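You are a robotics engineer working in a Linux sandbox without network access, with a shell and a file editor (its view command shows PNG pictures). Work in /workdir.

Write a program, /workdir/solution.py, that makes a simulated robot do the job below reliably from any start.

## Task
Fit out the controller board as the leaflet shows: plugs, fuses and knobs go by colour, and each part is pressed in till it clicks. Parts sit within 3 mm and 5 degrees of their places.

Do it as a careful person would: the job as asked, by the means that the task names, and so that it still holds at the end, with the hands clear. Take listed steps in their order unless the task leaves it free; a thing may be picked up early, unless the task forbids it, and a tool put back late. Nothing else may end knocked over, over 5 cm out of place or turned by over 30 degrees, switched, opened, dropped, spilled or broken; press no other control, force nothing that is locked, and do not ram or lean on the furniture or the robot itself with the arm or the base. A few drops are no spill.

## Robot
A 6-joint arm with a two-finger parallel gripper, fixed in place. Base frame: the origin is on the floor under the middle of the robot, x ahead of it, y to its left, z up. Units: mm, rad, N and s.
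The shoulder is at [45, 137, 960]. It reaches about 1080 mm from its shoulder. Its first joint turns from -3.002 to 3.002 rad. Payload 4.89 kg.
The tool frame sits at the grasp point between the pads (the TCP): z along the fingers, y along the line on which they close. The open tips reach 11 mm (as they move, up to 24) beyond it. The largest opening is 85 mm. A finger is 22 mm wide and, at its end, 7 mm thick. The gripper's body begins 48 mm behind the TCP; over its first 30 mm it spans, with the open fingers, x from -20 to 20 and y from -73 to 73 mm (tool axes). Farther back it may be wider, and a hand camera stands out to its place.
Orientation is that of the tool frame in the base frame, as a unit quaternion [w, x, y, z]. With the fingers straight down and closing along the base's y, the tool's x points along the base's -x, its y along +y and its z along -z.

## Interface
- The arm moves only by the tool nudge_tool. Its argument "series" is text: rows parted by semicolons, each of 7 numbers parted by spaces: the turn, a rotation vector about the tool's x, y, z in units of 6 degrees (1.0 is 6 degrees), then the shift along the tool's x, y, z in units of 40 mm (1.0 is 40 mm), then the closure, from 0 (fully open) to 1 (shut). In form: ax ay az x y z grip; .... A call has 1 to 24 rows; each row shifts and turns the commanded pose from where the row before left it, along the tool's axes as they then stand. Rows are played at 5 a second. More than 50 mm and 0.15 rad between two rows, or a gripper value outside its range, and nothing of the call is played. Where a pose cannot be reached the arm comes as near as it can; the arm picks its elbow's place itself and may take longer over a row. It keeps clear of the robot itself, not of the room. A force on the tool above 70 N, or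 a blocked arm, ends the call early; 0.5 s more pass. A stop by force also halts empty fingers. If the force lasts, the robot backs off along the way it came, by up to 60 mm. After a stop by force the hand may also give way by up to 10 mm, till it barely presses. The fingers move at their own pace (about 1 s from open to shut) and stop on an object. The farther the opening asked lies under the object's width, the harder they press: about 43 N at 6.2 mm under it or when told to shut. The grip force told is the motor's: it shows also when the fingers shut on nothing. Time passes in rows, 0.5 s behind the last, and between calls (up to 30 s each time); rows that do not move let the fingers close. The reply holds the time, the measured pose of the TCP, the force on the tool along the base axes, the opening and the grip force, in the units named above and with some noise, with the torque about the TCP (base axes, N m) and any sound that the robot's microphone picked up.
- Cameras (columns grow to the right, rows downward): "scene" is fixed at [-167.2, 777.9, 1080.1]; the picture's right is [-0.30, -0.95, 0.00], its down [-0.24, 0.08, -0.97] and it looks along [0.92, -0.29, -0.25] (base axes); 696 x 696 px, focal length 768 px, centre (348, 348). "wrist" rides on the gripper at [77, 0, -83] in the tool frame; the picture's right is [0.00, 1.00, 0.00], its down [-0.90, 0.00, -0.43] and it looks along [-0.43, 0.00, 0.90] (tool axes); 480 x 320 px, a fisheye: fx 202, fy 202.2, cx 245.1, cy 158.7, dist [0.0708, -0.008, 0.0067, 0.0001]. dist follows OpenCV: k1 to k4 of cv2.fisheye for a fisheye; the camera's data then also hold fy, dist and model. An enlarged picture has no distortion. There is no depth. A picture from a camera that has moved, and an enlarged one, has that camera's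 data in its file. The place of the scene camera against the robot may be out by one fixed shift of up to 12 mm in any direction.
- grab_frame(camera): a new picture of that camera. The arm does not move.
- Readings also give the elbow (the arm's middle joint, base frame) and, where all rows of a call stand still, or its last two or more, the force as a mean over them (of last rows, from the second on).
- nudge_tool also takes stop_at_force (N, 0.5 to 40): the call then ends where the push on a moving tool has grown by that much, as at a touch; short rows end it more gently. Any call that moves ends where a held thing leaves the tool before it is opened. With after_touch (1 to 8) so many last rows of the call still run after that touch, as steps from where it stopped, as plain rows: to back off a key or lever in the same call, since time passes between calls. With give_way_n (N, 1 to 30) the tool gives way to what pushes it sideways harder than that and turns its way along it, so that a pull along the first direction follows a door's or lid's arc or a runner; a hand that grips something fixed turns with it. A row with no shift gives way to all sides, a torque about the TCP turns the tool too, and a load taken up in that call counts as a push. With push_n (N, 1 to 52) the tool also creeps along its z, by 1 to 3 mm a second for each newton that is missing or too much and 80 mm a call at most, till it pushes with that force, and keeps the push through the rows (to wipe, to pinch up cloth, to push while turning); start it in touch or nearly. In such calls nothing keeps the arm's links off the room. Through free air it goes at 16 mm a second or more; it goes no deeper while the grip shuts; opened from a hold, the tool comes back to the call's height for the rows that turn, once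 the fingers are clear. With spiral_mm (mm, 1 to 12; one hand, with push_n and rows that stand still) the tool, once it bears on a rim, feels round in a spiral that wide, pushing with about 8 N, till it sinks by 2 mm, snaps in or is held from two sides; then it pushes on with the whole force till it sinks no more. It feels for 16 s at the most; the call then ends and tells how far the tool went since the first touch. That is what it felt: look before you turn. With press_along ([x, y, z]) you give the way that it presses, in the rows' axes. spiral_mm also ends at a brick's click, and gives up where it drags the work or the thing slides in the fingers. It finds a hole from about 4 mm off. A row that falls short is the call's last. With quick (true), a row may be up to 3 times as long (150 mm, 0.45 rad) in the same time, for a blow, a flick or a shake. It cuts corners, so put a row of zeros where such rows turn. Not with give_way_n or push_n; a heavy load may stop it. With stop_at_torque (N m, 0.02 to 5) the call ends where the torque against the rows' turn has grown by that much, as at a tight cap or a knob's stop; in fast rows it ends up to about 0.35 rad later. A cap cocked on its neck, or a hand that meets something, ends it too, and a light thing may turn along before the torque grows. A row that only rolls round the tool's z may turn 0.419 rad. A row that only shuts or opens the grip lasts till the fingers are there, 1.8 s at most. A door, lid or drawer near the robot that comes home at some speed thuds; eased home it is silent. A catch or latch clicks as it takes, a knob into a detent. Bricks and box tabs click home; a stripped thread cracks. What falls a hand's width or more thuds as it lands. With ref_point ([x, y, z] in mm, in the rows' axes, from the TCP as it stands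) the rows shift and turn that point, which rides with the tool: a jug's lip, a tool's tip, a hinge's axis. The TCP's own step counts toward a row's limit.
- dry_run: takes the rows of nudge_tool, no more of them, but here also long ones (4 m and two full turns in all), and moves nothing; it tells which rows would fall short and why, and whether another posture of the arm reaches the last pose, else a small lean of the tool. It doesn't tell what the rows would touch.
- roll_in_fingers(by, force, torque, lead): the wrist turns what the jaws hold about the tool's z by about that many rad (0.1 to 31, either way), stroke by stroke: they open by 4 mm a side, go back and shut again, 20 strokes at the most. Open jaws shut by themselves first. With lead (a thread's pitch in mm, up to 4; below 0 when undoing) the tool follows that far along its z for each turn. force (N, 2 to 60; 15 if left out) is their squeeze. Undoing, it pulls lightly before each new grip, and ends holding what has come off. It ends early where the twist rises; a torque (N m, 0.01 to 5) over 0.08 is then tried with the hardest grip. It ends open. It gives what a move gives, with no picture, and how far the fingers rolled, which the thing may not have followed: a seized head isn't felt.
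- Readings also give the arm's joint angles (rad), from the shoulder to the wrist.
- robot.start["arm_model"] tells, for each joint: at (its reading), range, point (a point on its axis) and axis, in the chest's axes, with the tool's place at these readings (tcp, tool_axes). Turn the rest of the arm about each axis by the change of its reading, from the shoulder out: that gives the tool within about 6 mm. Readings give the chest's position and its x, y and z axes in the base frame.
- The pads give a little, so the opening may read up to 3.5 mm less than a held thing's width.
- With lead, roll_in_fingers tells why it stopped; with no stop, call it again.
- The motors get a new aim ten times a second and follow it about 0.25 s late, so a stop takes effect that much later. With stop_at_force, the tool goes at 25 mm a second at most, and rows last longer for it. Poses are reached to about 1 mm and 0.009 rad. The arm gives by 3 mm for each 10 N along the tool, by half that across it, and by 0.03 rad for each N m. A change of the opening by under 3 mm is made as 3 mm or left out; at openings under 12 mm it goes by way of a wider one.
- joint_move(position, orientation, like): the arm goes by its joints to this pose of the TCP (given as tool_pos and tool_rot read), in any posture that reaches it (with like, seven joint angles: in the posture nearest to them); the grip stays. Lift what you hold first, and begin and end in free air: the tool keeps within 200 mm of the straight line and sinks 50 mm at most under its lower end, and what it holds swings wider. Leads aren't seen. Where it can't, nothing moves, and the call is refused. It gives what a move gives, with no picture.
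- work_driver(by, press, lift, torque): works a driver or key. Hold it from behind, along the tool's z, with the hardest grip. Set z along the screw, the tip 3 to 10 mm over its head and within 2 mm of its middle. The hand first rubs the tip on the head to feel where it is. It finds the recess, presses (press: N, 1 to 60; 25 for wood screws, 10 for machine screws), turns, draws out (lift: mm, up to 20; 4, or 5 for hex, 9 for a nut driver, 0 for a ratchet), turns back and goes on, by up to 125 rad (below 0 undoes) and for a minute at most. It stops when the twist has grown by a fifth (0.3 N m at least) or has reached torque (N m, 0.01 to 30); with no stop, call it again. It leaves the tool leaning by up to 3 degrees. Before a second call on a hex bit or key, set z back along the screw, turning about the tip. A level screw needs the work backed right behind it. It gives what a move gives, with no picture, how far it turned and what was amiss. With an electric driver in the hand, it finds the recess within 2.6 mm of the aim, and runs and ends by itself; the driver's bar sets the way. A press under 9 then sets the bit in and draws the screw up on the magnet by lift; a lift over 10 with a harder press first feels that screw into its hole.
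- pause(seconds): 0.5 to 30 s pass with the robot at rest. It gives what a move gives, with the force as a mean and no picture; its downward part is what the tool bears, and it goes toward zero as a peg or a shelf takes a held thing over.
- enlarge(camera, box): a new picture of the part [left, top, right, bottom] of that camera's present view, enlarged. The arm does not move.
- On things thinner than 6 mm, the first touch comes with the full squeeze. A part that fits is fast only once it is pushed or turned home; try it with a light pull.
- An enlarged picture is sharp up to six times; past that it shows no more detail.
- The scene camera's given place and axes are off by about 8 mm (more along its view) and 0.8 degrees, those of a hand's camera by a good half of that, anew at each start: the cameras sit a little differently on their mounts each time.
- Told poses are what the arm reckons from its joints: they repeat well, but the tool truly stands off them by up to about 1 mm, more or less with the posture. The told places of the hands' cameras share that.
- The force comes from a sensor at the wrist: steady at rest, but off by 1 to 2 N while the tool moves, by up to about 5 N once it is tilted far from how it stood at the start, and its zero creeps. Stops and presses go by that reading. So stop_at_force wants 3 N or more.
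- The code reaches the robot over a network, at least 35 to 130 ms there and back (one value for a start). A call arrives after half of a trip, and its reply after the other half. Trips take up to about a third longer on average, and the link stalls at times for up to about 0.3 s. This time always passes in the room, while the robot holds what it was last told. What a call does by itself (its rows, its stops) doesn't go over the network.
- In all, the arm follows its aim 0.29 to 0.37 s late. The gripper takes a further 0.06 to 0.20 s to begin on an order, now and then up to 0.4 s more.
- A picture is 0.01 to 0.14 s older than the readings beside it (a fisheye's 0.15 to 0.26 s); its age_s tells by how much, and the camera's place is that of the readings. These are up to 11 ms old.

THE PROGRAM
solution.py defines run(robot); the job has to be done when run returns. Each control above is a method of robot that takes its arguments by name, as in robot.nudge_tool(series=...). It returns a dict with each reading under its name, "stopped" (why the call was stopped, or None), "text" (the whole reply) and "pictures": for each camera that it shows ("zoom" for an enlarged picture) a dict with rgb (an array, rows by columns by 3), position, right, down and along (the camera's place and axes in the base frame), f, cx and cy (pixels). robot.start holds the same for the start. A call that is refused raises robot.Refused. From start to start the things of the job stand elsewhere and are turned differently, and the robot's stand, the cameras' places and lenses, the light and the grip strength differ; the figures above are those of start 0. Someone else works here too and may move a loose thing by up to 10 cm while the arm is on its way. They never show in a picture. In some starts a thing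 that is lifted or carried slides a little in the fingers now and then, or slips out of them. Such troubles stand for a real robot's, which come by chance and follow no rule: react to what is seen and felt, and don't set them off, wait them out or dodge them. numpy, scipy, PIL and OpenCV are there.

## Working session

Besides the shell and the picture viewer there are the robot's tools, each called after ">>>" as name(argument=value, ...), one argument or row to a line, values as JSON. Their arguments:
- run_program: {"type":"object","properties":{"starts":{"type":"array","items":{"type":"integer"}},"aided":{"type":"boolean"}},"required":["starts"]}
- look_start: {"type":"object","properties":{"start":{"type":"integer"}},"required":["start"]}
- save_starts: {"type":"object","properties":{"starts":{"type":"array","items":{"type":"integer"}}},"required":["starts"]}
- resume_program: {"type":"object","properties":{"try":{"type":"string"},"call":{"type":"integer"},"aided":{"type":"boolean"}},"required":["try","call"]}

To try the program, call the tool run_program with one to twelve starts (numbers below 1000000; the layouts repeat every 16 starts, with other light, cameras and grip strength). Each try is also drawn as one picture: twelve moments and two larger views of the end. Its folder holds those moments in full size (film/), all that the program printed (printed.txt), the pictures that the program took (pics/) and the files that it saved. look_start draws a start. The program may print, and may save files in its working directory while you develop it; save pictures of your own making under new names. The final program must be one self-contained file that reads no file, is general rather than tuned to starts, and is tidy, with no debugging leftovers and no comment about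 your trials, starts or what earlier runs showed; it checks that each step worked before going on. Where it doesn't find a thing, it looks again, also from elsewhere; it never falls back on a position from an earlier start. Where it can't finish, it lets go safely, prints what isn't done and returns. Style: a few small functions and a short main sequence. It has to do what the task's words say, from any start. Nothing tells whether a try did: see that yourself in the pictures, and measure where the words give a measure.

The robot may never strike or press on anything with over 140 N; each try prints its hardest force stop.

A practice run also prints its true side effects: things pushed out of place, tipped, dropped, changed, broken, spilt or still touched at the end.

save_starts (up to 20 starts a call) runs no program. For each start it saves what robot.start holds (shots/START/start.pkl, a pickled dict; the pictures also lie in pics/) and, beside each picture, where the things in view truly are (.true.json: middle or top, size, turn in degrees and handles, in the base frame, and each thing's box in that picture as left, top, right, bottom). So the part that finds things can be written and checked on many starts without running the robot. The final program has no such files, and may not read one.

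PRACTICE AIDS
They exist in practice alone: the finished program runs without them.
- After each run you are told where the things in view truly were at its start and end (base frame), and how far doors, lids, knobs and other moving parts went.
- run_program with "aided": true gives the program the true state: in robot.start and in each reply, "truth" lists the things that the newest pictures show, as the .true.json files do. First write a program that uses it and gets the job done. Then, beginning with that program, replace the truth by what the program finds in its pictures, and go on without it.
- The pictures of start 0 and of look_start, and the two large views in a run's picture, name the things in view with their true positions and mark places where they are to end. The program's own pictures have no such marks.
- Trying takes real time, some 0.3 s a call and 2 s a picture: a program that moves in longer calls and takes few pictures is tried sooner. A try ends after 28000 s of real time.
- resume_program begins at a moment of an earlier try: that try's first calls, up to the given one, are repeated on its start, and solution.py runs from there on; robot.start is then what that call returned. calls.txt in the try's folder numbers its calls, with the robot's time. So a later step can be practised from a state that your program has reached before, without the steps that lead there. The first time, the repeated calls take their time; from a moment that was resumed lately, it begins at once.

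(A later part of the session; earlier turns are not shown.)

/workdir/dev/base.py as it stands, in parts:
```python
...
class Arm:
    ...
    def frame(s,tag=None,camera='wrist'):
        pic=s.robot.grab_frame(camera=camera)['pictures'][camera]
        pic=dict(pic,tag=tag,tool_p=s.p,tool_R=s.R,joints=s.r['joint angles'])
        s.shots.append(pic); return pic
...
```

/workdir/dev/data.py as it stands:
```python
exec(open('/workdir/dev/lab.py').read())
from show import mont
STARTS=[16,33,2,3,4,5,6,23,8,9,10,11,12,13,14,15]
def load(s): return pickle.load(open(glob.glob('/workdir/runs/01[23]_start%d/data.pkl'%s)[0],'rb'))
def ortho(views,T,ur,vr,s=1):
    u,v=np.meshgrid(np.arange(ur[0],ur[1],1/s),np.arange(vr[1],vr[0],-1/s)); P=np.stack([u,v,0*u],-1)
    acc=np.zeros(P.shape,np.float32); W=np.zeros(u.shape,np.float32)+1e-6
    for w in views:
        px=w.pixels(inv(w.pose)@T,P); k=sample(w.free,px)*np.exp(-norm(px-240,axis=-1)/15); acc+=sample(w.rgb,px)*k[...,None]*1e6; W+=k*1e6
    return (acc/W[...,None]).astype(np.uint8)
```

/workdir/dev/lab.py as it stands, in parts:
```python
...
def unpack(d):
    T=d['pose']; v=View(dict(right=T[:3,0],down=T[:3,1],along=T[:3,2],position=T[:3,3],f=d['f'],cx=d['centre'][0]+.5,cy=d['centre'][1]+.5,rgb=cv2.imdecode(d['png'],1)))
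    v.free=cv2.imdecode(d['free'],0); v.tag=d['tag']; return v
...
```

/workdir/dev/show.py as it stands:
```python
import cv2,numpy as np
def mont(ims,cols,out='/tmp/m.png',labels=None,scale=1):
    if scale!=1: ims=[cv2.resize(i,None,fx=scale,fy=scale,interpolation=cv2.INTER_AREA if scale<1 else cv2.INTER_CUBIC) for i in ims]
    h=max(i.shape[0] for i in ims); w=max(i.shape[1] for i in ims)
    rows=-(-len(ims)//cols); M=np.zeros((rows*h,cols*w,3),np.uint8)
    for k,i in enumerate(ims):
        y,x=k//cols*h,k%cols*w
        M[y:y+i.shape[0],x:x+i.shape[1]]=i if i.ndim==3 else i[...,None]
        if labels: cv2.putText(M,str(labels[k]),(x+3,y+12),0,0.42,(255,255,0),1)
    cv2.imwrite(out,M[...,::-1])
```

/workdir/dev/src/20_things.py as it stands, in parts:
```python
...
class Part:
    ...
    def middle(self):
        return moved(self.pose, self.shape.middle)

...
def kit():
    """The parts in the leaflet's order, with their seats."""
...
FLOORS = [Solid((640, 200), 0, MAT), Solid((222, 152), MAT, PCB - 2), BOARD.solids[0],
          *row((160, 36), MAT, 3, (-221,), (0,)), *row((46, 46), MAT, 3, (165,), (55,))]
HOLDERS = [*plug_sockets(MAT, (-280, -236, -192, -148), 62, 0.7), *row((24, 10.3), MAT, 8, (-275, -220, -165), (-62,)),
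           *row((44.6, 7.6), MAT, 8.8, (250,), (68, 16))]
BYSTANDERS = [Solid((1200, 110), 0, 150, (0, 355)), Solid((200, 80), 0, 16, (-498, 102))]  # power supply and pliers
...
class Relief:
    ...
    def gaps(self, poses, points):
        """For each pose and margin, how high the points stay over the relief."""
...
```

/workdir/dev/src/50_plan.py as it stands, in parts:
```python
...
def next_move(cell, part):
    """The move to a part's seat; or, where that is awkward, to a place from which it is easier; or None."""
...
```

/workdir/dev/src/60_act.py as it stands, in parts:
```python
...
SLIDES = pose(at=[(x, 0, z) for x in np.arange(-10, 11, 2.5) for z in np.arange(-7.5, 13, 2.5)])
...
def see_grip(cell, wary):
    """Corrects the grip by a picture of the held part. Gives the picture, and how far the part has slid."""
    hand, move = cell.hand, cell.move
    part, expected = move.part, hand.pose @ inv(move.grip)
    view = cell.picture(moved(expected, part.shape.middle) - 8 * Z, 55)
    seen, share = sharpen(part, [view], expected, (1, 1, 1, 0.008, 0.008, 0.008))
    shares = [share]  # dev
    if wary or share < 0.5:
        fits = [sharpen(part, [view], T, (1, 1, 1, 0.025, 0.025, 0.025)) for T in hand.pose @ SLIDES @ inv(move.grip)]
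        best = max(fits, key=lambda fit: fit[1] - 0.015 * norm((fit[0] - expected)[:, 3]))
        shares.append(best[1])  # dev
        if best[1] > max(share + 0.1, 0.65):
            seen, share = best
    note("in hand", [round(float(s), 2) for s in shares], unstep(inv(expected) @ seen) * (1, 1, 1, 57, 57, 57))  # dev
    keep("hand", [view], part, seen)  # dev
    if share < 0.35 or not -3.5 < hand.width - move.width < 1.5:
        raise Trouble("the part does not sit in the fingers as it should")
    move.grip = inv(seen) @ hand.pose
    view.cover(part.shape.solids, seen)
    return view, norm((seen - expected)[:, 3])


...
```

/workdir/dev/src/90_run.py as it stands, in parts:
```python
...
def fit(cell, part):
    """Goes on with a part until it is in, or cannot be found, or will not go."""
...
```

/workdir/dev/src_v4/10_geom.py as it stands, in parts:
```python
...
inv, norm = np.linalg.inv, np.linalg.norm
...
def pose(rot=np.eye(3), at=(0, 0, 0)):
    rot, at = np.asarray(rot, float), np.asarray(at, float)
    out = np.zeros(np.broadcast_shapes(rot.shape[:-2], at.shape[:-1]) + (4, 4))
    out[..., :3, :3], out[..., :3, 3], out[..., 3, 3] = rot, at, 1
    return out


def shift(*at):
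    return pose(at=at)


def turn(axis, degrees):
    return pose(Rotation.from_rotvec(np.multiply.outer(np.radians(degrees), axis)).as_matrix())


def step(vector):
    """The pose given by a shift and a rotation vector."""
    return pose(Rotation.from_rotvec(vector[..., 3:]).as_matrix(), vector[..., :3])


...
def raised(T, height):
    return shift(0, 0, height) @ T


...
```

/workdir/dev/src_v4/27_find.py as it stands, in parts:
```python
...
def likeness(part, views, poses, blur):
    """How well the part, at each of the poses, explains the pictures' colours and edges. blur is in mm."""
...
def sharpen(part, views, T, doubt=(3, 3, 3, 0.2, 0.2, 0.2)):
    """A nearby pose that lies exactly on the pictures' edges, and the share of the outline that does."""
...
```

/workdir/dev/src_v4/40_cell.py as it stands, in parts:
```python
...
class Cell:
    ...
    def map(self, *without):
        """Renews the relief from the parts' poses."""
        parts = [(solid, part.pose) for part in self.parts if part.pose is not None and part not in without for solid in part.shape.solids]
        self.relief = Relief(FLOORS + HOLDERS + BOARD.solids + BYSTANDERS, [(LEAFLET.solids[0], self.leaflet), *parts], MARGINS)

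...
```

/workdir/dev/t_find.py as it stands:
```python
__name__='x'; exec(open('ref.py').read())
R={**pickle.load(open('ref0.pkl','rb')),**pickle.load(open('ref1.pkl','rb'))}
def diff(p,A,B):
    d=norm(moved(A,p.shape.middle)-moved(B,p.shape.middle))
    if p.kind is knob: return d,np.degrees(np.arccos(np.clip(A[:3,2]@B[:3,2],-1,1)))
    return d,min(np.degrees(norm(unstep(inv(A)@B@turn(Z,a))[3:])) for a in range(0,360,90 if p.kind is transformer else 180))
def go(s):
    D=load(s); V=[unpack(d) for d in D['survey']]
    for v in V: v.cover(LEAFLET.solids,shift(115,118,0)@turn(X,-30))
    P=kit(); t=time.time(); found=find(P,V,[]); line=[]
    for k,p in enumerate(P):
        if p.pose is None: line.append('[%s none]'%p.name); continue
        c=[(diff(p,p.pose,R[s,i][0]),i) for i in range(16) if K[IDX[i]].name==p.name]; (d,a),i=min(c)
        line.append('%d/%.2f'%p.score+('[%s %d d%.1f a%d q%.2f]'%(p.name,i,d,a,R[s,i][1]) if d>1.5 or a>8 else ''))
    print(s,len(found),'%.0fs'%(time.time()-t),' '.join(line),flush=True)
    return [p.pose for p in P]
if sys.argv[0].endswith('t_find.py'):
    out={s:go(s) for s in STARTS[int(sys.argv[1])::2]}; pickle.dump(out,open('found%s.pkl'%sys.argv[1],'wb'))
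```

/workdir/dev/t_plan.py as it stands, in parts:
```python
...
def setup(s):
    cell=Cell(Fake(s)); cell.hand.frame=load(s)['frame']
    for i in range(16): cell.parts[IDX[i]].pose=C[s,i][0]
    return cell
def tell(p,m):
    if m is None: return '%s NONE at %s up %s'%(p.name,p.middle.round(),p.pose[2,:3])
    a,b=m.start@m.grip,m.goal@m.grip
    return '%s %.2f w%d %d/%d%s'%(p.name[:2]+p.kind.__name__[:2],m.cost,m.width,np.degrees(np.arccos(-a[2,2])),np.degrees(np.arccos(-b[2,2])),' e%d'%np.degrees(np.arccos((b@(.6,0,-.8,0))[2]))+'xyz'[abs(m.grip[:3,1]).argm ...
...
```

```bash
cd /workdir/dev; export OMP_NUM_THREADS=1 OPENBLAS_NUM_THREADS=1; cat > t_hand4.py <<'E'
exec(open('data.py').read())
K=kit()
def cases(pat):
    for d in sorted(glob.glob('/workdir/runs/'+pat)):
        L=open(d+'/log.txt').read().split('\n'); first=False
        for i,l in enumerate(L):
            if 'gripped' in l: first=True
            if ' in hand ' in l:
                v=np.array([float(x) for x in l.split('] [')[1].strip(' ]').split()]); n=int(L[i+1].split()[2])
                k=pickle.load(open(d+'/k%03d.pkl'%n,'rb'))
                yield d.split('/')[-1],n,k,k['T']@inv(step(v/(1,1,1,57,57,57))),first
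                first=False
if __name__=='__main__':
  for s,n,k,expected,first in cases(sys.argv[1]):
    part=K[k['part']]; view=unpack(k['views'][0]); H=k['hand']; grip=inv(expected)@H
    T0,s0=sharpen(part,[view],expected,(1,1,1,.008,.008,.008))
    if first and s0>0.6: continue
    fits=[(T0,s0)]+[sharpen(part,[view],T,(1,1,1,.025,.025,.025)) for T in H@SLIDES@inv(grip)]
    Ts=np.array([f[0] for f in fits]); sh=np.array([f[1] for f in fits]); lk=likeness(part,[view],Ts,0.3); D=(Ts-expected)[:,:3,3]
    a=1+(sh-0.015*norm(D,axis=1))[1:].argmax(); a=a*(sh[a]>max(s0+.1,.65))
    b=1+(sh-0.015*norm(D,axis=1)-9*(lk<lk[0]))[1:].argmax(); b=b*(sh[b]>max(s0+.1,.65) and lk[b]>=lk[0])
    c=(lk*sh*(1-0.015*norm(D,axis=1))).argmax()
    if a or b or norm(D[c]-D[0])>1: print(s,n,part.name,'first' if first else '',' | '.join('%.2f %4d %s'%(sh[i],lk[i],D[i].round(1)) for i in (0,a,b,c)),flush=True)
E
(python3 t_hand4.py '019_*' > /tmp/a.txt &) ; python3 t_hand4.py '02[02]_*'; sleep 60; cat /tmp/a.txt
```

```text
020_start208 137 red fuse first 0.58  238 [-0.4  0.1  0.3] | 0.77  296 [-0.5  0.2  0.2] | 0.77  296 [-0.5  0.2  0.2] | 0.77  296 [-0.5  0.2  0.2]
020_start209 10 green plug first 0.35   73 [-0.1 -0.1  0.1] | 0.81  324 [-3.1 -0.1 -1. ] | 0.81  324 [-3.1 -0.1 -1. ] | 0.81  324 [-3.1 -0.1 -1. ]
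020_start210 144 blue fuse first 0.54   52 [-0.4  0.   0.3] | 0.85   51 [-10.6  -0.    1.9] | 0.72  127 [-11.9  -0.1   4. ] | 0.63  162 [-13.8  -0.1  -1.4]
020_start210 161 yellow fuse  0.77  301 [-0.   0.2  0.1] | 0.94  297 [-0.2  0.7 -3.2] | 0.77  301 [-0.   0.2  0.1] | 0.94  297 [-0.2  0.7 -3.2]
020_start210 166 yellow fuse  0.74  278 [-0. -0.  0.] | 0.91  154 [ 0.1 -6.7 -3.8] | 0.74  278 [-0. -0.  0.] | 0.77  278 [-0.  -0.1 -0. ]
020_start210 167 yellow fuse  0.51   22 [ 0.2 -0.7  0.2] | 0.78  109 [-0.8  2.4 -1.8] | 0.78  109 [-0.8  2.4 -1.8] | 0.67  249 [ 0.6 -5.8  5.4]
020_start211 119 purple card first 0.55  167 [-0.2  0.2 -0.6] | 0.86  557 [-0.4  1.6 -1.1] | 0.86  557 [-0.4  1.6 -1.1] | 0.86  557 [-0.4  1.6 -1.1]
020_start213 31 blue plug  0.66  441 [0.3 0.2 1.1] | 0.91  450 [0.7 0.2 2.6] | 0.91  450 [0.7 0.2 2.6] | 0.91  450 [0.7 0.2 2.6]
020_start213 33 blue plug  0.47  400 [ 1.3 -0.1  0.2] | 0.78  472 [ 2.9 -0.1  6.8] | 0.78  472 [ 2.9 -0.1  6.8] | 0.78  472 [ 2.9 -0.1  6.8]
022_start214 58 purple card first 0.35  -68 [-1.   0.  -0.1] | 0.90  491 [ 0.4  1.  -1.5] | 0.90  491 [ 0.4  1.  -1.5] | 0.90  517 [0.  0.6 3.3]
022_start214 78 yellow fuse first 0.56  254 [-1.2 -0.2 -0.6] | 0.82  312 [-1.3 -0.  -0.6] | 0.82  312 [-1.3 -0.  -0.6] | 0.82  312 [-1.3 -0.  -0.6]
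022_start215 12 blue plug first 0.49  162 [ 0.3 -0.1  0.5] | 0.83  333 [-0.1  1.4 -1.7] | 0.83  333 [-0.1  1.4 -1.7] | 0.82  384 [0.3 0.9 1.6]
022_start215 22 copper transformer  0.93  811 [-0.9  0.1 -0.5] | 0.93  811 [-0.9  0.1 -0.5] | 0.93  811 [-0.9  0.1 -0.5] | 0.97  829 [ 0.1  0.  -1.7]
022_start215 26 white relay first 0.55  448 [ 0.5  0.  -0.7] | 0.87  490 [ 0.6  1.4 -1.5] | 0.87  490 [ 0.6  1.4 -1.5] | 0.87  490 [ 0.6  1.4 -1.5]
022_start215 48 purple card first 0.58  256 [ 0.4 -0.3 -0.4] | 0.89  646 [-0.2  1.5 -1.1] | 0.89  646 [-0.2  1.5 -1.1] | 0.89  646 [-0.2  1.5 -1.1]
022_start216 54 purple card first 0.58  570 [-0.1  0.2  0.1] | 0.79  597 [ 0.2 -3.   2.2] | 0.79  597 [ 0.2 -3.   2.2] | 0.79  597 [ 0.2 -3.   2.2]
022_start216 68 yellow fuse first 0.43  194 [ 0.5 -0.6 -0.2] | 0.73   62 [ 0.1 -5.  -9.5] | 0.43  194 [ 0.5 -0.6 -0.2] | 0.55  239 [ -0.2  -2.4 -10.9]
022_start216 69 yellow fuse  0.56  -58 [-0.2  0.3  0.1] | 0.92  158 [ 0.4 -7.  -0.8] | 0.92  158 [ 0.4 -7.  -0.8] | 0.89  188 [ 0.1 -6.5 -4.1]
022_start216 71 yellow fuse  0.52   12 [-0.   0.6  0.2] | 0.89   97 [ 0.1 -5.2 -5.7] | 0.89   97 [ 0.1 -5.2 -5.7] | 0.83  118 [-0.  -4.8 -9.1]
022_start216 74 yellow fuse  0.59   81 [ 0.2 -0.6  0.2] | 0.82   38 [ 0.1  5.3 -0.2] | 0.75   82 [0.  0.1 3.7] | 0.75   82 [0.  0.1 3.7]
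022_start216 75 yellow fuse  0.44  -60 [ 0.3  0.3 -0. ] | 0.69   14 [ 0.4  4.8 -1.9] | 0.69   14 [ 0.4  4.8 -1.9] | 0.71  102 [0.  0.2 7.2]
019_start200 71 purple card  0.99  589 [-0.   0.2 -0. ] | 0.99  589 [-0.   0.2 -0. ] | 0.99  589 [-0.   0.2 -0. ] | 1.00  882 [-0.   0.4  3.4]
019_start200 92 purple card first 0.45  288 [ 0.3 -0.2 -0. ] | 0.92  547 [ 0.3  0.1 -2.2] | 0.92  547 [ 0.3  0.1 -2.2] | 0.92  547 [ 0.3  0.1 -2.2]
019_start200 93 purple card  1.00  607 [ 0.  -0.3 -0.1] | 1.00  607 [ 0.  -0.3 -0.1] | 1.00  607 [ 0.  -0.3 -0.1] | 0.99 1062 [ -0.   -0.4 -16. ]
019_start200 95 purple card  1.00  577 [ 0.  -0.  -0.1] | 1.00  577 [ 0.  -0.  -0.1] | 1.00  577 [ 0.  -0.  -0.1] | 0.99 1132 [  0.   -0.1 -12.5]
019_start200 97 purple card  1.00  537 [-0.  -0.2 -0.1] | 1.00  537 [-0.  -0.2 -0.1] | 1.00  537 [-0.  -0.2 -0.1] | 0.99 1012 [ -0.   -0.4 -16. ]
019_start200 99 purple card  1.00  558 [ 0.   0.3 -0.1] | 1.00  558 [ 0.   0.3 -0.1] | 1.00  558 [ 0.   0.3 -0.1] | 0.99 1057 [  0.    0.2 -12.5]
019_start200 101 purple card  1.00  566 [-0.  -0.2 -0.1] | 1.00  566 [-0.  -0.2 -0.1] | 1.00  566 [-0.  -0.2 -0.1] | 0.97 1050 [-0.1 -0.2 -7. ]
019_start200 103 purple card  1.00  632 [-0.   0.2 -0.1] | 1.00  632 [-0.   0.2 -0.1] | 1.00  632 [-0.   0.2 -0.1] | 0.99 1053 [ -0.    0.1 -12.5]
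019_start200 108 purple card  1.00  487 [ 0.  -0.2 -0.1] | 1.00  487 [ 0.  -0.2 -0.1] | 1.00  487 [ 0.  -0.2 -0.1] | 1.00 1152 [ 0.  -0.2 -9. ]
019_start200 110 purple card  1.00  484 [ 0.   0.  -0.1] | 1.00  484 [ 0.   0.  -0.1] | 1.00  484 [ 0.   0.  -0.1] | 1.00 1112 [ 0.  -0.  -5.5]
019_start200 112 purple card  1.00  529 [-0.  -0.2 -0.1] | 1.00  529 [-0.  -0.2 -0.1] | 1.00  529 [-0.  -0.2 -0.1] | 1.00 1010 [ 0.  -0.2 -9. ]
019_start200 114 purple card  1.00  496 [-0.   0.4 -0.1] | 1.00  496 [-0.   0.4 -0.1] | 1.00  496 [-0.   0.4 -0.1] | 1.00 1136 [-0.   0.3 -5.5]
019_start200 116 purple card  1.00  545 [ 0.  -0.  -0.1] | 1.00  545 [ 0.  -0.  -0.1] | 1.00  545 [ 0.  -0.  -0.1] | 1.00  666 [ 0.  -0.  -5.5]
019_start200 118 purple card  1.00  513 [ 0.   0.3 -0.1] | 1.00  513 [ 0.   0.3 -0.1] | 1.00  513 [ 0.   0.3 -0.1] | 1.00  960 [ 0.   0.3 -5.5]
019_start200 123 purple card  1.00  643 [-0.   0.2 -0.1] | 1.00  643 [-0.   0.2 -0.1] | 1.00  643 [-0.   0.2 -0.1] | 1.00  956 [0.  0.3 3.4]
019_start200 125 purple card  1.00  673 [ 0.   0.6 -0.1] | 1.00  673 [ 0.   0.6 -0.1] | 1.00  673 [ 0.   0.6 -0.1] | 0.98  761 [0.  0.7 3.4]
019_start200 127 purple card  0.48  348 [-0.  -0.3  0. ] | 1.00  643 [0.  1.7 1.3] | 1.00  643 [0.  1.7 1.3] | 1.00  673 [-0.   1.6  3.3]
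019_start200 129 purple card  0.50  532 [-0. -0.  0.] | 1.00  194 [ -0.    1.6 -11.2] | 0.92  682 [-0.   1.8 -5.7] | 0.85 1110 [0.  1.9 1.4]
019_start200 131 purple card  0.30  635 [ 0.   0.2 -0.1] | 0.85  942 [-0.1  2.5 -2.1] | 0.85  942 [-0.1  2.5 -2.1] | 0.85  942 [-0.1  2.5 -2.1]
019_start200 133 purple card  0.11 -109 [-0.4  0.1 -0.1] | 0.11 -109 [-0.4  0.1 -0.1] | 0.11 -109 [-0.4  0.1 -0.1] | 0.61  716 [0.1 5.3 4.9]
019_start200 134 purple card  0.22  811 [ 0.  -0.6 -0.1] | 0.22  811 [ 0.  -0.6 -0.1] | 0.22  811 [ 0.  -0.6 -0.1] | 0.41  804 [-0.  -1.9  1.8]
019_start200 140 purple card  0.90 1070 [-0.  -0.4 -0. ] | 0.90 1070 [-0.  -0.4 -0. ] | 0.90 1070 [-0.  -0.4 -0. ] | 0.98 1144 [-0.  -0.4  5.4]
019_start200 147 purple card  0.50  303 [-0.  -0.6  0. ] | 1.00  695 [-0.   1.3 -2.1] | 1.00  695 [-0.   1.3 -2.1] | 1.00 1015 [0.  1.1 3.4]
019_start200 154 purple card  1.00  654 [-0.  -0.2 -0.1] | 1.00  654 [-0.  -0.2 -0.1] | 1.00  654 [-0.  -0.2 -0.1] | 0.99 1065 [ -0.   -0.2 -12.5]
019_start200 156 purple card  1.00  581 [-0.   0.1 -0.1] | 1.00  581 [-0.   0.1 -0.1] | 1.00  581 [-0.   0.1 -0.1] | 0.99 1082 [ -0.    0.  -12.5]
019_start200 158 purple card  1.00  639 [-0.  -0.1 -0.1] | 1.00  639 [-0.  -0.1 -0.1] | 1.00  639 [-0.  -0.1 -0.1] | 0.99  997 [ -0.   -0.1 -16. ]
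019_start200 160 purple card  1.00  687 [-0.  -0.  -0.1] | 1.00  687 [-0.  -0.  -0.1] | 1.00  687 [-0.  -0.  -0.1] | 0.76 1053 [-0.  -1.7 -7. ]
019_start200 162 purple card  1.00  545 [ 0.   0.2 -0.1] | 1.00  545 [ 0.   0.2 -0.1] | 1.00  545 [ 0.   0.2 -0.1] | 0.99  626 [-0.   0.2 -5.6]
019_start200 164 purple card  0.96  621 [ 0.   0.7 -0.1] | 0.96  621 [ 0.   0.7 -0.1] | 0.96  621 [ 0.   0.7 -0.1] | 0.87 1195 [0.  0.8 3.5]
019_start200 175 purple card first 0.57  131 [ 0.2  0.2 -0.4] | 0.57  131 [ 0.2  0.2 -0.4] | 0.57  131 [ 0.2  0.2 -0.4] | 0.63  218 [ 0.7 -1.5  1. ]
019_start200 177 purple card  0.37  112 [-0.5 -0.1  0.1] | 0.70  158 [-0.4  1.5 -3.6] | 0.70  158 [-0.4  1.5 -3.6] | 0.51  226 [-0.6  1.6 -4.6]
019_start200 185 purple card  1.00  667 [ 0.   0.1 -0.1] | 1.00  667 [ 0.   0.1 -0.1] | 1.00  667 [ 0.   0.1 -0.1] | 1.00  718 [-0.   0.3  3.4]
019_start200 187 purple card  0.54  543 [-0.   0.1 -0. ] | 1.00  709 [-0.   1.7  1.3] | 1.00  709 [-0.   1.7  1.3] | 0.87  950 [ 0.   1.9 10.5]
019_start200 189 purple card  0.89  701 [ 0.   0.2 -0.1] | 0.89  701 [ 0.   0.2 -0.1] | 0.89  701 [ 0.   0.2 -0.1] | 0.78 1054 [-0.   0.3  3.5]
019_start200 191 purple card  0.68  668 [ 0.   0.2 -0.1] | 0.68  668 [ 0.   0.2 -0.1] | 0.68  668 [ 0.   0.2 -0.1] | 0.78  917 [-0.1  2.4  3.5]
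019_start200 192 purple card  0.79  563 [ 0.  -0.  -0.1] | 0.90  531 [ 0.   0.3 -5.6] | 0.91  673 [ 0.  -1.5 -7. ] | 0.91 1108 [  0.1  -1.5 -15.9]
019_start200 218 yellow fuse first 0.30  136 [ 0.4 -0.3 -0.1] | 0.74  112 [ 0.5 -3.1 -3.9] | 0.30  136 [ 0.4 -0.3 -0.1] | 0.47  203 [ 0.3  0.1 -8.8]
019_start201 30 copper transformer  0.79  724 [ 0.1 -0.5  0.1] | 0.98  754 [ 0.1 -1.2  0.2] | 0.98  754 [ 0.1 -1.2  0.2] | 0.98  754 [ 0.1 -1.2  0.2]
019_start201 55 purple card  1.00  639 [ 0.  -0.1 -0.1] | 1.00  639 [ 0.  -0.1 -0.1] | 1.00  639 [ 0.  -0.1 -0.1] | 0.99 1133 [-0. -0. -9.]
019_start201 57 purple card  1.00  620 [-0.   0.  -0.1] | 1.00  620 [-0.   0.  -0.1] | 1.00  620 [-0.   0.  -0.1] | 0.99 1117 [-0. -0. -9.]
019_start201 59 purple card  1.00  640 [-0.  -0.2 -0.1] | 1.00  640 [-0.  -0.2 -0.1] | 1.00  640 [-0.  -0.2 -0.1] | 0.99 1109 [ 0.  -0.2 -9. ]
019_start201 61 purple card  1.00  629 [ 0.   0.2 -0.1] | 1.00  629 [ 0.   0.2 -0.1] | 1.00  629 [ 0.   0.2 -0.1] | 0.99 1008 [ 0.   0.1 -9. ]
019_start201 63 purple card  0.99  642 [ 0.  -0.  -0.1] | 0.99  642 [ 0.  -0.  -0.1] | 0.99  642 [ 0.  -0.  -0.1] | 0.98  935 [ 0.  -0.1 -9. ]
019_start201 77 purple card  0.78  728 [-0.   0.5 -0. ] | 0.99  670 [-0.  -1.2  2.1] | 0.97  999 [  0.1  -1.1 -12.4] | 0.97  999 [  0.1  -1.1 -12.4]
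019_start201 85 purple card  0.68  940 [ 0.1  1.3 -0.1] | 0.80  524 [ 0.   1.4 -2.3] | 0.68  940 [ 0.1  1.3 -0.1] | 0.68  940 [ 0.1  1.3 -0.1]
019_start201 86 purple card  0.85  474 [-0.  -0.  -0.1] | 0.85  474 [-0.  -0.  -0.1] | 0.85  474 [-0.  -0.  -0.1] | 0.65 1118 [-0.1 -1.3  1. ]
019_start201 93 purple card  0.76 1067 [-0.  -0.5  0. ] | 0.92 1027 [-0.  -0.5  2.2] | 0.76 1067 [-0.  -0.5  0. ] | 0.92 1027 [-0.  -0.5  2.2]
019_start201 94 purple card  0.99  692 [-0.   0.  -0.1] | 0.99  692 [-0.   0.  -0.1] | 0.99  692 [-0.   0.  -0.1] | 0.81 1080 [0.  0.  5.6]
019_start201 96 purple card  1.00  646 [-0.   0.3 -0.1] | 1.00  646 [-0.   0.3 -0.1] | 1.00  646 [-0.   0.3 -0.1] | 0.84 1099 [-0.   0.5  5.6]
019_start201 98 purple card  0.99  570 [-0.   0.2 -0.1] | 0.99  570 [-0.   0.2 -0.1] | 0.99  570 [-0.   0.2 -0.1] | 1.00  872 [0.  0.4 3.4]
019_start201 111 purple card  1.00  637 [-0.  -0.1 -0. ] | 1.00  637 [-0.  -0.1 -0. ] | 1.00  637 [-0.  -0.1 -0. ] | 0.99 1146 [-0.1 -0.1 -9. ]
019_start201 113 purple card  1.00  635 [-0.   0.1 -0. ] | 1.00  635 [-0.   0.1 -0. ] | 1.00  635 [-0.   0.1 -0. ] | 0.99 1127 [-0.1  0.1 -9. ]
019_start201 115 purple card  0.98  601 [-0.  -0.2 -0. ] | 0.98  601 [-0.  -0.2 -0. ] | 0.98  601 [-0.  -0.2 -0. ] | 0.99  975 [ -0.   -0.3 -12.4]
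019_start201 117 purple card  1.00  647 [ 0.   0.1 -0. ] | 1.00  647 [ 0.   0.1 -0. ] | 1.00  647 [ 0.   0.1 -0. ] | 0.99 1127 [ 0.1  0.1 -5.6]
019_start201 121 purple card  1.00  585 [ 0.   0.2 -0. ] | 1.00  585 [ 0.   0.2 -0. ] | 1.00  585 [ 0.   0.2 -0. ] | 0.99  956 [-0.   0.2 -9. ]
019_start201 174 white knob  0.63  567 [-0.2  0.4 -0.2] | 0.63  567 [-0.2  0.4 -0.2] | 0.63  567 [-0.2  0.4 -0.2] | 0.65  572 [-0.8  0.7 -1.9]
019_start202 29 copper transformer  0.78  427 [0.2 0.5 0.1] | 0.78  427 [0.2 0.5 0.1] | 0.78  427 [0.2 0.5 0.1] | 0.81  448 [-0.1  1.  -2.3]
019_start202 31 copper transformer  0.65  539 [0.3 0.8 0.6] | 0.85  586 [0.7 0.8 1.7] | 0.85  586 [0.7 0.8 1.7] | 0.85  586 [0.7 0.8 1.7]
019_start202 33 copper transformer  0.68  407 [-0.7  0.  -0.2] | 0.81  466 [-0.7 -0.4  0. ] | 0.81  466 [-0.7 -0.4  0. ] | 0.81  466 [-0.7 -0.4  0. ]
019_start202 37 copper transformer  0.71  467 [-0.5  0.  -0.4] | 0.90  477 [-0.5 -0.2 -0.5] | 0.90  477 [-0.5 -0.2 -0.5] | 0.90  477 [-0.5 -0.2 -0.5]
019_start202 64 purple card  0.51  187 [-0.  -0.5  0. ] | 1.00  648 [ 0.  -2.1 -1.6] | 1.00  648 [ 0.  -2.1 -1.6] | 0.99 1123 [ 0.1 -2.1 -5.1]
019_start202 106 yellow fuse  0.73   18 [-0.1 -0.5 -0.1] | 0.73   18 [-0.1 -0.5 -0.1] | 0.73   18 [-0.1 -0.5 -0.1] | 0.66  187 [-7.3 -0.2 -0. ]
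019_start202 107 yellow fuse  0.32   30 [ 0.2 -0.4  0.3] | 0.32   30 [ 0.2 -0.4  0.3] | 0.32   30 [ 0.2 -0.4  0.3] | 0.37   66 [-1.4  0.8  2.4]
019_start202 109 yellow fuse  0.17  -83 [-0.  -0.6  0.4] | 0.17  -83 [-0.  -0.6  0.4] | 0.17  -83 [-0.  -0.6  0.4] | 0.61  144 [9.1 0.5 0.6]
019_start202 111 yellow fuse  0.50   62 [-0.   0.3 -0.1] | 0.50   62 [-0.   0.3 -0.1] | 0.50   62 [-0.   0.3 -0.1] | 0.57   67 [ 9.   0.2 -0.1]
019_start202 113 yellow fuse  0.49   70 [-0.1  0.1 -0.3] | 0.71  110 [ 0.   0.9 -0.2] | 0.71  110 [ 0.   0.9 -0.2] | 0.68  156 [ 2.   0.8 -0.2]
019_start202 115 yellow fuse  0.15 -126 [ 0.  -1.2 -0.5] | 0.15 -126 [ 0.  -1.2 -0.5] | 0.15 -126 [ 0.  -1.2 -0.5] | 0.49   75 [  0.4  -0.9 -13.7]
019_start202 126 yellow fuse  1.00  360 [-0.1 -0.2 -0.2] | 1.00  360 [-0.1 -0.2 -0.2] | 1.00  360 [-0.1 -0.2 -0.2] | 0.98  420 [-0.8 -0.2 -2.1]
019_start202 132 yellow fuse  1.00  356 [-0.  -0.3 -0.2] | 1.00  356 [-0.  -0.3 -0.2] | 1.00  356 [-0.  -0.3 -0.2] | 1.00  383 [ 0.1 -0.3 -3.5]
019_start202 134 yellow fuse  1.00  339 [-0.   0.2  0. ] | 1.00  339 [-0.   0.2  0. ] | 1.00  339 [-0.   0.2  0. ] | 1.00  363 [ 0.2  0.2 -3.3]
019_start202 141 yellow fuse  0.75  372 [-0.1 -0.4 -0.1] | 0.98  368 [ 0.1 -0.3 -3.7] | 0.98  384 [ 0.2 -0.2 -5.7] | 0.98  384 [ 0.2 -0.2 -5.7]
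019_start202 142 yellow fuse  0.97  335 [-0.3  0.6 -0.2] | 0.97  335 [-0.3  0.6 -0.2] | 0.97  335 [-0.3  0.6 -0.2] | 0.99  377 [ 0.1  0.4 -5.5]
019_start202 144 yellow fuse  0.98  362 [-0.1  0.2 -0.2] | 0.98  362 [-0.1  0.2 -0.2] | 0.98  362 [-0.1  0.2 -0.2] | 0.98  417 [-0.   0.3 -6.8]
019_start202 146 yellow fuse  0.98  337 [ 0.  -0.3 -0.2] | 0.98  337 [ 0.  -0.3 -0.2] | 0.98  337 [ 0.  -0.3 -0.2] | 0.96  421 [ 0.3 -0.1 -6.8]
019_start202 148 yellow fuse  0.97  267 [ 0.2  0.1 -0.1] | 0.97  267 [ 0.2  0.1 -0.1] | 0.97  267 [ 0.2  0.1 -0.1] | 0.98  379 [ 0.3  0.1 -3.4]
019_start202 150 yellow fuse  1.00  289 [-0.   0.2 -0.1] | 1.00  289 [-0.   0.2 -0.1] | 1.00  289 [-0.   0.2 -0.1] | 1.00  389 [-0.   0.2 -3.3]
019_start202 154 yellow fuse first 0.59  158 [-0.  -1.  -0.1] | 1.00  159 [ 0.  -3.2 -7.2] | 1.00  159 [ 0.  -3.2 -7.2] | 0.79  291 [-0.3  0.5  1.6]
019_start202 159 yellow fuse  0.74  290 [0.2 0.1 0. ] | 0.98  286 [-0.1  0.2 -3.7] | 0.98  293 [-0.2  0.3 -5.7] | 0.97  355 [ -0.1   0.4 -12.3]
019_start202 160 yellow fuse  0.85  386 [ 0.1  1.1 -0.1] | 1.00  410 [ 0.   1.2 -1.5] | 1.00  410 [ 0.   1.2 -1.5] | 1.00  410 [ 0.   1.2 -1.5]
019_start202 171 yellow fuse  0.83  147 [0.1 1.1 0.1] | 1.00  218 [ 0.  -5.   0.9] | 1.00  218 [ 0.  -5.   0.9] | 1.00  231 [ 0.  -5.   4.3]
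019_start202 177 yellow fuse  1.00  344 [ 0.  -0.2  0.2] | 1.00  344 [ 0.  -0.2  0.2] | 1.00  344 [ 0.  -0.2  0.2] | 0.97  367 [ 0.1 -0.3 -1.9]
019_start202 179 yellow fuse  0.59  255 [-0.4 -0.7 -0. ] | 0.89  299 [ 0.2 -3.9  3.1] | 0.89  299 [ 0.2 -3.9  3.1] | 0.89  368 [ 0.1 -4.3 -6.2]
019_start202 180 yellow fuse  0.95  457 [0.1 0.5 0.2] | 0.95  457 [0.1 0.5 0.2] | 0.95  457 [0.1 0.5 0.2] | 0.96  469 [-0.1  0.4  2.2]
019_start203 73 red fuse  0.98  318 [-0.3 -0.1  0. ] | 0.98  318 [-0.3 -0.1  0. ] | 0.98  318 [-0.3 -0.1  0. ] | 0.98  355 [0.5 0.  5.4]
019_start203 75 red fuse  0.88  282 [-0.5  0.1 -0.1] | 0.98  302 [-0.4  0.1 -0.1] | 0.98  302 [-0.4  0.1 -0.1] | 1.00  317 [0.  0.1 1.9]
019_start203 84 blue fuse  0.97  336 [ 0.1 -0.2 -0.1] | 0.97  336 [ 0.1 -0.2 -0.1] | 0.97  336 [ 0.1 -0.2 -0.1] | 1.00  356 [-0.  -0.3 -3.5]
019_start204 24 copper transformer  0.86  593 [ 0.4 -0.5  0.3] | 0.97  737 [ 0.3 -0.8  0. ] | 0.97  737 [ 0.3 -0.8  0. ] | 0.97  737 [ 0.3 -0.8  0. ]
019_start204 28 copper transformer  0.87  581 [-0.1 -0.7  0.4] | 1.00  709 [-0.2 -1.1  0.2] | 1.00  709 [-0.2 -1.1  0.2] | 1.00  709 [-0.2 -1.1  0.2]
```

```bash
cd /workdir/dev; export OMP_NUM_THREADS=1 OPENBLAS_NUM_THREADS=1
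python3 - <<'E'
def sub(f,a,b):
    s=open('src/'+f).read(); assert s.count(a)==1,(f,a,s.count(a)); open('src/'+f,'w').write(s.replace(a,b))
sub('60_act.py',"""        best = max(fits, key=lambda fit: fit[1] - 0.015 * norm((fit[0] - expected)[:, 3]))
""","""        scores = likeness(part, [view], np.array([seen, *(T for T, _ in fits)]), 0.3)
        fits = [(seen, share), *itertools.compress(fits, scores[1:] >= scores[0])]
        best = max(fits, key=lambda fit: fit[1] - 0.015 * norm((fit[0] - expected)[:, 3]))
""")
E
cat t_plan.py; cat rp.py; python3 -c "
import json
d=json.load(open('/workdir/shots/0/pics/000_scene.true.json'))
for t in d['things']: print({k:v for k,v in t.items() if k!='box'})
" | cut -c1-200 | head -30
```

```text
exec(open('rp.py').read().split('if __name')[0]); exec(open('t_find.py').read().split('def go')[0])
C={**pickle.load(open('close0.pkl','rb')),**pickle.load(open('close1.pkl','rb'))}
C[10,4]=R[10,4]
class Fake:
    def __init__(s,n): s.start=pickle.load(open('/workdir/shots/%d/start.pkl'%(n%16),'rb'))
def setup(s):
    cell=Cell(Fake(s)); cell.hand.frame=load(s)['frame']
    for i in range(16): cell.parts[IDX[i]].pose=C[s,i][0]
    return cell
def tell(p,m):
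    if m is None: return '%s NONE at %s up %s'%(p.name,p.middle.round(),p.pose[2,:3])
    a,b=m.start@m.grip,m.goal@m.grip
    return '%s %.2f w%d %d/%d%s'%(p.name[:2]+p.kind.__name__[:2],m.cost,m.width,np.degrees(np.arccos(-a[2,2])),np.degrees(np.arccos(-b[2,2])),' e%d'%np.degrees(np.arccos((b@(.6,0,-.8,0))[2]))+'xyz'[abs(m.grip[:3,1]).argmax()]+'b%d'%overlap(m)[1][3])
if sys.argv[0].endswith('t_plan.py'):
  for s in STARTS[int(sys.argv[1])::2]:
    cell=setup(s); line=[]; t=time.time(); n=0
    for p in cell.parts:
        t0=time.time(); m=next_move(cell,p); txt=tell(p,m); m0=m
        for k in range(2):
            if m and not m.fits: old=p.pose; p.pose=raised(m.goal,-1); m=next_move(cell,p); txt+=' -> '+tell(p,m)
        if not m or m0.cost>1 or m.cost>1: line.append(txt)
        n+=m is not m0
        p.pose=p.seat
    print(s,n,'%.0fs'%(time.time()-t),' | '.join(line),flush=True)
exec(open('data.py').read())
class Fake:
    def __init__(s,n): s.start=pickle.load(open('/workdir/shots/%d/start.pkl'%(n%16),'rb'))
def state(run,n):
    d=glob.glob('/workdir/runs/'+run)[0]; k=pickle.load(open(d+'/k%03d.pkl'%n,'rb')); cell=Cell(Fake(int(d.split('start')[1])))
    cell.hand.frame=k['frame']; cell.leaflet=k['leaflet']
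    for p,T,dn in zip(cell.parts,k['poses'],k['done']): p.pose,p.done=T,dn
    return cell,(cell.parts[k['part']] if k['part'] is not None else None),k
def overlap(m):
    ax=abs(m.grip[:3,1]).argmax(); w,P,W=face(m.part.shape,ax); Q=moved(inv(m.grip),P); ins=np.minimum(11-abs(Q[:,0]),tip(w)-Q[:,2])
    return 'xyz'[ax],[int(W[ins>t].sum()) for t in (0,1,2,3)]
if __name__=='__main__':
  for run,n in (('017_start16',21),('017_start3',20),('017_start4',23),('017_start5',32)):
    cell,p,k=state(run,n); m=next_move(cell,p); a=m.start@m.grip
    print(run,p.name,round(m.cost,2),m.fits,a[:3,3],a[:3,2],a[:3,1],overlap(m),'low',moved(a,fingers(m.width).points)[:,2].min(),p.pose[2,:3],p.middle)
{'name': 'green terminal plug', 'centre': [547.0, 813.0, 758.0], 'size': [16.0, 14.0, 22.0], 'yaw': 94.0, 'tilt': 97, 'foot_top_z': [750.0, 767.0]}
{'name': 'orange terminal plug', 'centre': [562.0, 752.0, 763.0], 'size': [24.0, 14.0, 22.0], 'yaw': -30.0, 'tilt': 90, 'foot_top_z': [756.0, 770.0]}
{'name': 'blue terminal plug', 'centre': [641.0, 721.0, 758.0], 'size': [24.0, 14.0, 22.0], 'yaw': -62.0, 'tilt': 64, 'foot_top_z': [746.0, 770.0]}
{'name': 'grey terminal plug', 'centre': [625.0, 665.0, 768.0], 'size': [31.0, 14.0, 22.0], 'yaw': -45.0, 'tilt': 0, 'foot_top_z': [757.0, 779.0]}
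{'name': 'white relay', 'centre': [457.0, 608.0, 764.0], 'size': [22.0, 17.0, 29.0], 'yaw': 94.0, 'tilt': 90, 'foot_top_z': [756.0, 773.0]}
{'name': 'white relay', 'centre': [505.0, 645.0, 764.0], 'size': [22.0, 17.0, 29.0], 'yaw': 175.0, 'tilt': 90, 'foot_top_z': [756.0, 773.0]}
{'name': 'white relay', 'centre': [692.0, 678.0, 758.0], 'size': [22.0, 17.0, 29.0], 'yaw': -96.0, 'tilt': 90, 'foot_top_z': [750.0, 767.0]}
{'name': 'red fuse', 'centre': [479.0, 566.0, 753.0], 'size': [19.0, 6.0, 19.0], 'yaw': -141.0, 'tilt': 90, 'foot_top_z': [750.0, 756.0]}
{'name': 'blue fuse', 'centre': [505.0, 559.0, 759.0], 'size': [19.0, 6.0, 19.0], 'yaw': 27.0, 'tilt': 90, 'foot_top_z': [756.0, 762.0]}
{'name': 'yellow fuse', 'centre': [360.0, 672.0, 753.0], 'size': [19.0, 6.0, 19.0], 'yaw': 120.0, 'tilt': 90, 'foot_top_z': [750.0, 756.0]}
{'name': 'plug-in transformer', 'centre': [642.0, 392.0, 765.0], 'size': [30.0, 30.0, 29.0], 'yaw': 66.0, 'tilt': 4, 'foot_top_z': [750.0, 781.0]}
{'name': 'purple driver card', 'centre': [817.0, 404.0, 763.0], 'size': [42.0, 14.0, 38.0], 'yaw': 48.0, 'tilt': 90, 'foot_top_z': [756.0, 770.0]}
{'name': 'purple driver card', 'centre': [886.0, 277.0, 763.0], 'size': [42.0, 14.0, 38.0], 'yaw': 94.0, 'tilt': 90, 'foot_top_z': [756.0, 770.0]}
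{'name': 'red knob', 'centre': [846.0, 247.0, 764.0], 'size': [20.0, 20.0, 16.0], 'yaw': -31.0, 'tilt': 0, 'foot_top_z': [756.0, 772.0]}
{'name': 'white knob', 'centre': [757.0, 355.0, 764.0], 'size': [20.0, 20.0, 16.0], 'yaw': -45.0, 'tilt': 0, 'foot_top_z': [756.0, 772.0]}
{'name': 'blue knob', 'centre': [794.0, 242.0, 758.0], 'size': [20.0, 20.0, 16.0], 'yaw': 23.0, 'tilt': 0, 'foot_top_z': [750.0, 766.0]}
```

```bash
cd /workdir/dev; export OMP_NUM_THREADS=1 OPENBLAS_NUM_THREADS=1; cat > t_spread.py <<'E'
exec(open('t_plan.py').read().split("if sys.argv[0]")[0])
im=np.full((900,1700,3),255,np.uint8)
def px(p): return int((p[0]+450)*2),int((250-p[1])*2)
for s in FLOORS+HOLDERS+BYSTANDERS: cv2.polylines(im,[np.array([px(p) for p in s.ring])],True,(150,150,150))
col={'plug':(0,160,0),'relay':(0,0,0),'fuse':(255,0,0),'transformer':(200,120,0),'card':(160,0,200),'knob':(0,0,255)}
tops=[]
for s in STARTS:
    c=setup(s); print(s,c.hand.frame[:3,3].round(),end='; ')
    for p in c.parts:
        cv2.circle(im,px(p.middle),7,col[p.kind.__name__],-1 if abs(p.pose[2,:3]).max()>0.97 else 2)
    vs=[unpack(v) for v in load(s)['survey']] if 'survey' in load(s) else None
print(load(16).keys())
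cv2.imwrite('/tmp/m.png',im[...,::-1])
E
python3 t_spread.py
```

```text
16 [685. 516. 750.]; 33 [651. 551. 750.]; 2 [580. 411. 751.]; 3 [721. 409. 752.]; 4 [544. 446. 751.]; 5 [650. 481. 750.]; 6 [580. 552. 750.]; 23 [721. 411. 751.]; 8 [615. 446. 751.]; 9 [649. 551. 750.]; 10 [651. 481. 750.]; 11 [686. 445. 750.]; 12 [651. 410. 750.]; 13 [651. 410. 750.]; 14 [580. 551. 750.]; 15 [651. 481. 750.]; dict_keys(['frame', 'x', 'survey', 'close', 'leaflet'])
```

View /tmp/m.png

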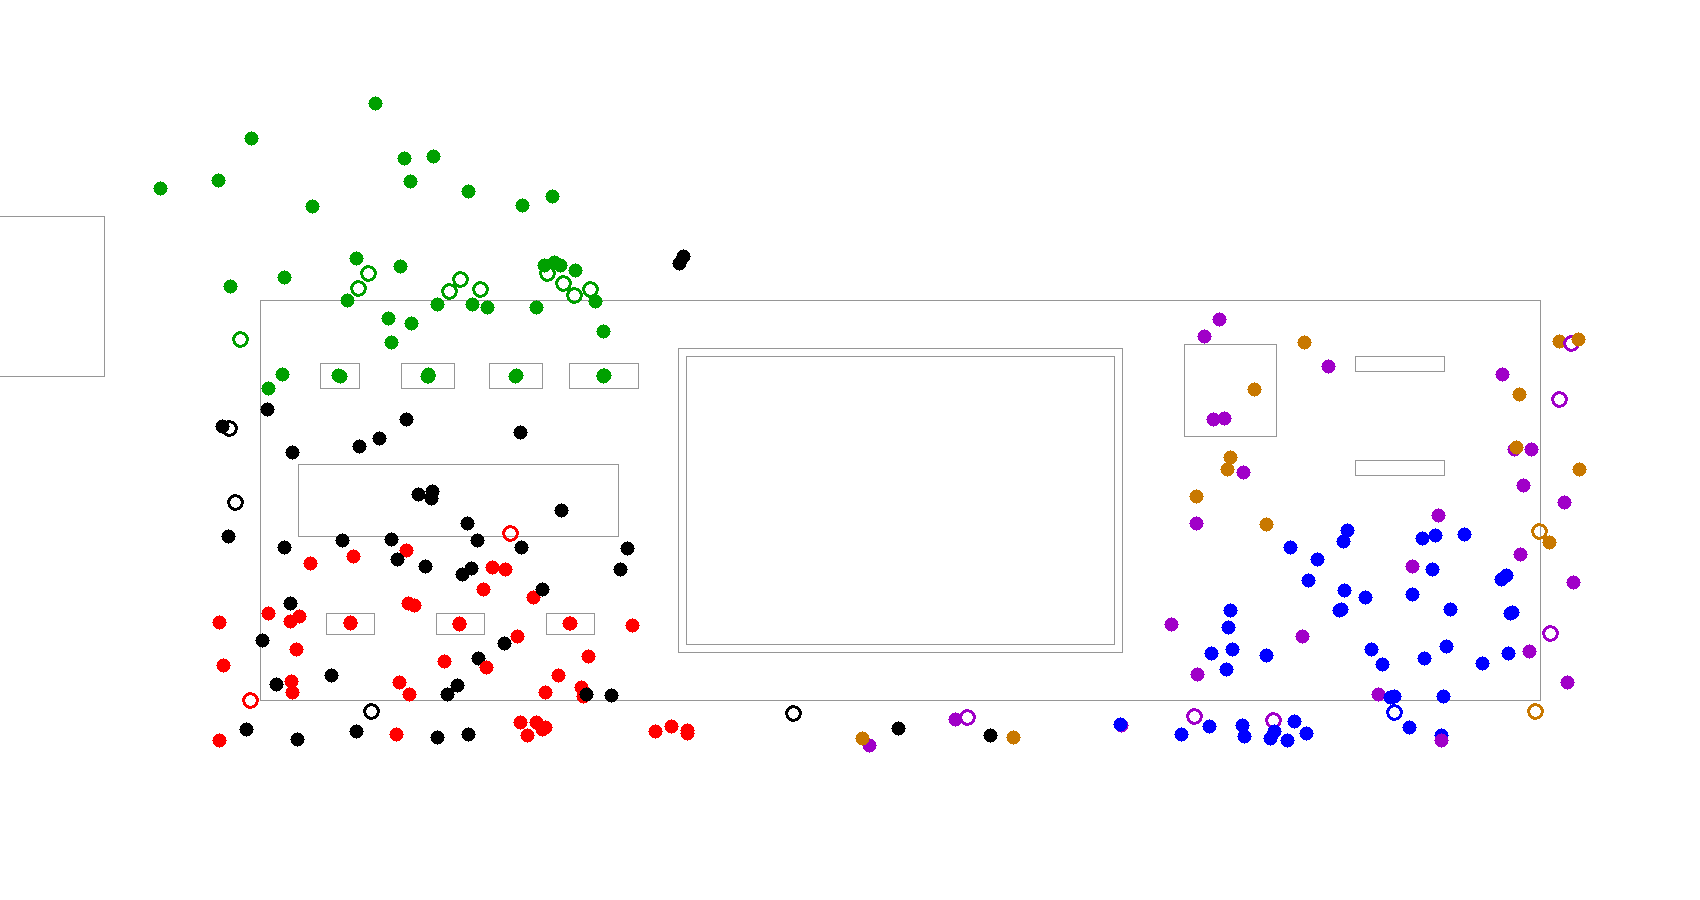

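```bash
cd /workdir/dev; export OMP_NUM_THREADS=1 OPENBLAS_NUM_THREADS=1; cat > t_cross.py <<'E'
exec(open('t_plan.py').read().split("if sys.argv[0]")[0])
FR={s:load(s)['frame'] for s in STARTS}
LEAF={s:load(s)['leaflet'] for s in STARTS}
def make(seed):
    g=np.random.default_rng(seed); s=STARTS[seed%16]; f=STARTS[g.integers(16)]
    cell=setup(s); cell.hand.frame=FR[f]
    for p in cell.parts:
        held=min(norm(h.middle[:2]-p.middle[:2]) for h in HOLDERS)<3
        if not held and abs(p.pose[2,:3]).max()>0.97:
            for _ in range(30):
                m=p.middle; T=shift(*m[:2]+g.normal(size=2)*6,0)@turn(Z,g.uniform(0,360))@shift(*-m[:2],0)@p.pose
                cell.map(p); P=p.rough.points
                if abs(cell.relief.gaps(T[None],P)[0,0]-cell.relief.gaps(p.pose[None],P)[0,0])<0.7: p.pose=T; break
    return cell,s,f
if sys.argv[0].endswith('t_cross.py'):
  for seed in range(int(sys.argv[1]),int(sys.argv[2])):
    cell,s,f=make(seed); line=[]; t=time.time(); n=0
    for p in cell.parts:
        at=p.middle.round(); m=next_move(cell,p); txt=tell(p,m); m0=m
        for k in range(3):
            if m and not m.fits: p.pose=raised(m.goal,-1); p.shifts+=1; m=next_move(cell,p); txt+=' -> '+tell(p,m)
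        if not m or not m.fits or m0.cost>2.3 or m.cost>2.3: line.append(txt+' %s'%at)
        n+=m is not m0
        p.pose=p.seat
    print(seed,s,FR[f][:2,3].round(),n,'%.0fs'%(time.time()-t),' | '.join(line),flush=True)
E
(timeout 560 python3 t_cross.py 0 16 > /tmp/a.txt 2>&1 &) ; timeout 560 python3 t_cross.py 16 32 > /tmp/b.txt 2>&1; sleep 10; cat /tmp/a.txt /tmp/b.txt
```

```text
0 16 [651. 410.] 4 16s 
1 33 [721. 411.] 4 16s 
2 2 [651. 410.] 5 16s 
3 3 [651. 410.] 4 26s yefu 2.77 w19 2/0 e36xb0 -> yefu 2.20 w19 45/45 e81xb2 [-279.  -30.    9.]
4 4 [686. 445.] 5 20s 
5 5 [651. 481.] 7 32s blfu 3.14 w19 30/30 e66xb0 -> blfu 1.60 w19 45/45 e8xb2 [-193.  -74.    9.]
6 6 [721. 411.] 8 22s yefu 3.39 w19 15/15 e21zb0 -> yefu 1.62 w19 45/45 e8xb2 [-338.  -59.    2.]
7 23 [651. 481.] 4 17s 
8 8 [686. 445.] 4 18s blue fuse NONE at [-203. -112.    5.] up [-0.    0.98 -0.19] [-203. -112.    5.]
9 9 [580. 552.] 11 38s refu 2.48 w19 2/0 e36xb0 -> refu 1.91 w19 54/34 e71xb2 [-242.  -33.   10.] | yefu 2.55 w19 0/0 e36xb0 -> yefu 1.95 w19 54/34 e71xb2 [-292.  -31.    9.]
10 10 [651. 410.] 4 15s 
11 11 [580. 411.] 3 20s blfu 2.53 w19 0/0 e36zb0 -> blfu 2.15 w19 30/59 e23xb0 [-132. -115.    3.]
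12 12 [649. 551.] 8 35s 
13 13 [580. 551.] 8 41s 
14 14 [580. 411.] 3 20s blfu 3.12 w19 1/0 e36zb0 -> blfu 1.63 w19 45/45 e8xb2 [-113. -115.    3.]
15 15 [580. 551.] 8 46s yefu 2.71 w19 0/0 e36zb0 -> yefu 0.52 w19 0/0 e36xb13 -> yefu 1.98 w19 59/29 e66xb0 [-302.  -57.    9.]
16 16 [615. 446.] 5 27s 
17 33 [686. 445.] 6 26s refu 3.46 w19 13/15 e21zb0 -> refu 1.62 w19 45/45 e8xb2 [-181. -114.    3.] | blfu 3.50 w19 14/15 e21zb0 -> blfu 2.15 w19 30/59 e23xb0 [-165.  -81.    9.]
18 2 [580. 551.] 8 38s yefu 3.26 w19 14/15 e21zb0 -> yefu 0.56 w19 0/0 e36xb13 -> yefu 1.96 w19 59/29 e66xb0 [-293.  -83.    9.]
19 3 [649. 551.] 6 32s yefu 2.72 w19 2/0 e36xb0 -> yefu 0.53 w19 0/0 e36xb13 -> yefu 1.97 w19 54/34 e71xb2 [-274.  -31.    9.]
20 4 [580. 551.] 5 33s refu 2.64 w19 1/0 e36zb0 -> refu 0.51 w19 0/0 e36xb13 -> refu 1.99 w19 54/34 e71xb2 [-208.  -44.    9.]
21 5 [544. 446.] 7 23s 
22 6 [651. 410.] 5 15s 
23 23 [685. 516.] 7 26s 
24 8 [580. 552.] 6 29s 
25 9 [615. 446.] 6 30s yefu 2.56 w19 0/0 e36xb0 -> yefu 2.20 w19 45/45 e81xb2 [-293.  -30.    9.]
26 10 [651. 410.] 5 23s blfu 3.06 w19 14/15 e21zb0 -> blfu 2.14 w19 30/59 e23xb0 [-114. -115.    3.]
27 11 [685. 516.] 6 29s 
28 12 [651. 481.] 3 23s 
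29 13 [580. 551.] 6 30s 
30 14 [651. 551.] 6 39s 
31 15 [615. 446.] 6 27s refu 2.76 w19 1/0 e36zb0 -> refu 0.55 w19 0/0 e36xb13 -> refu 1.93 w19 59/29 e66xb0 [-222.  -81.    9.]
```

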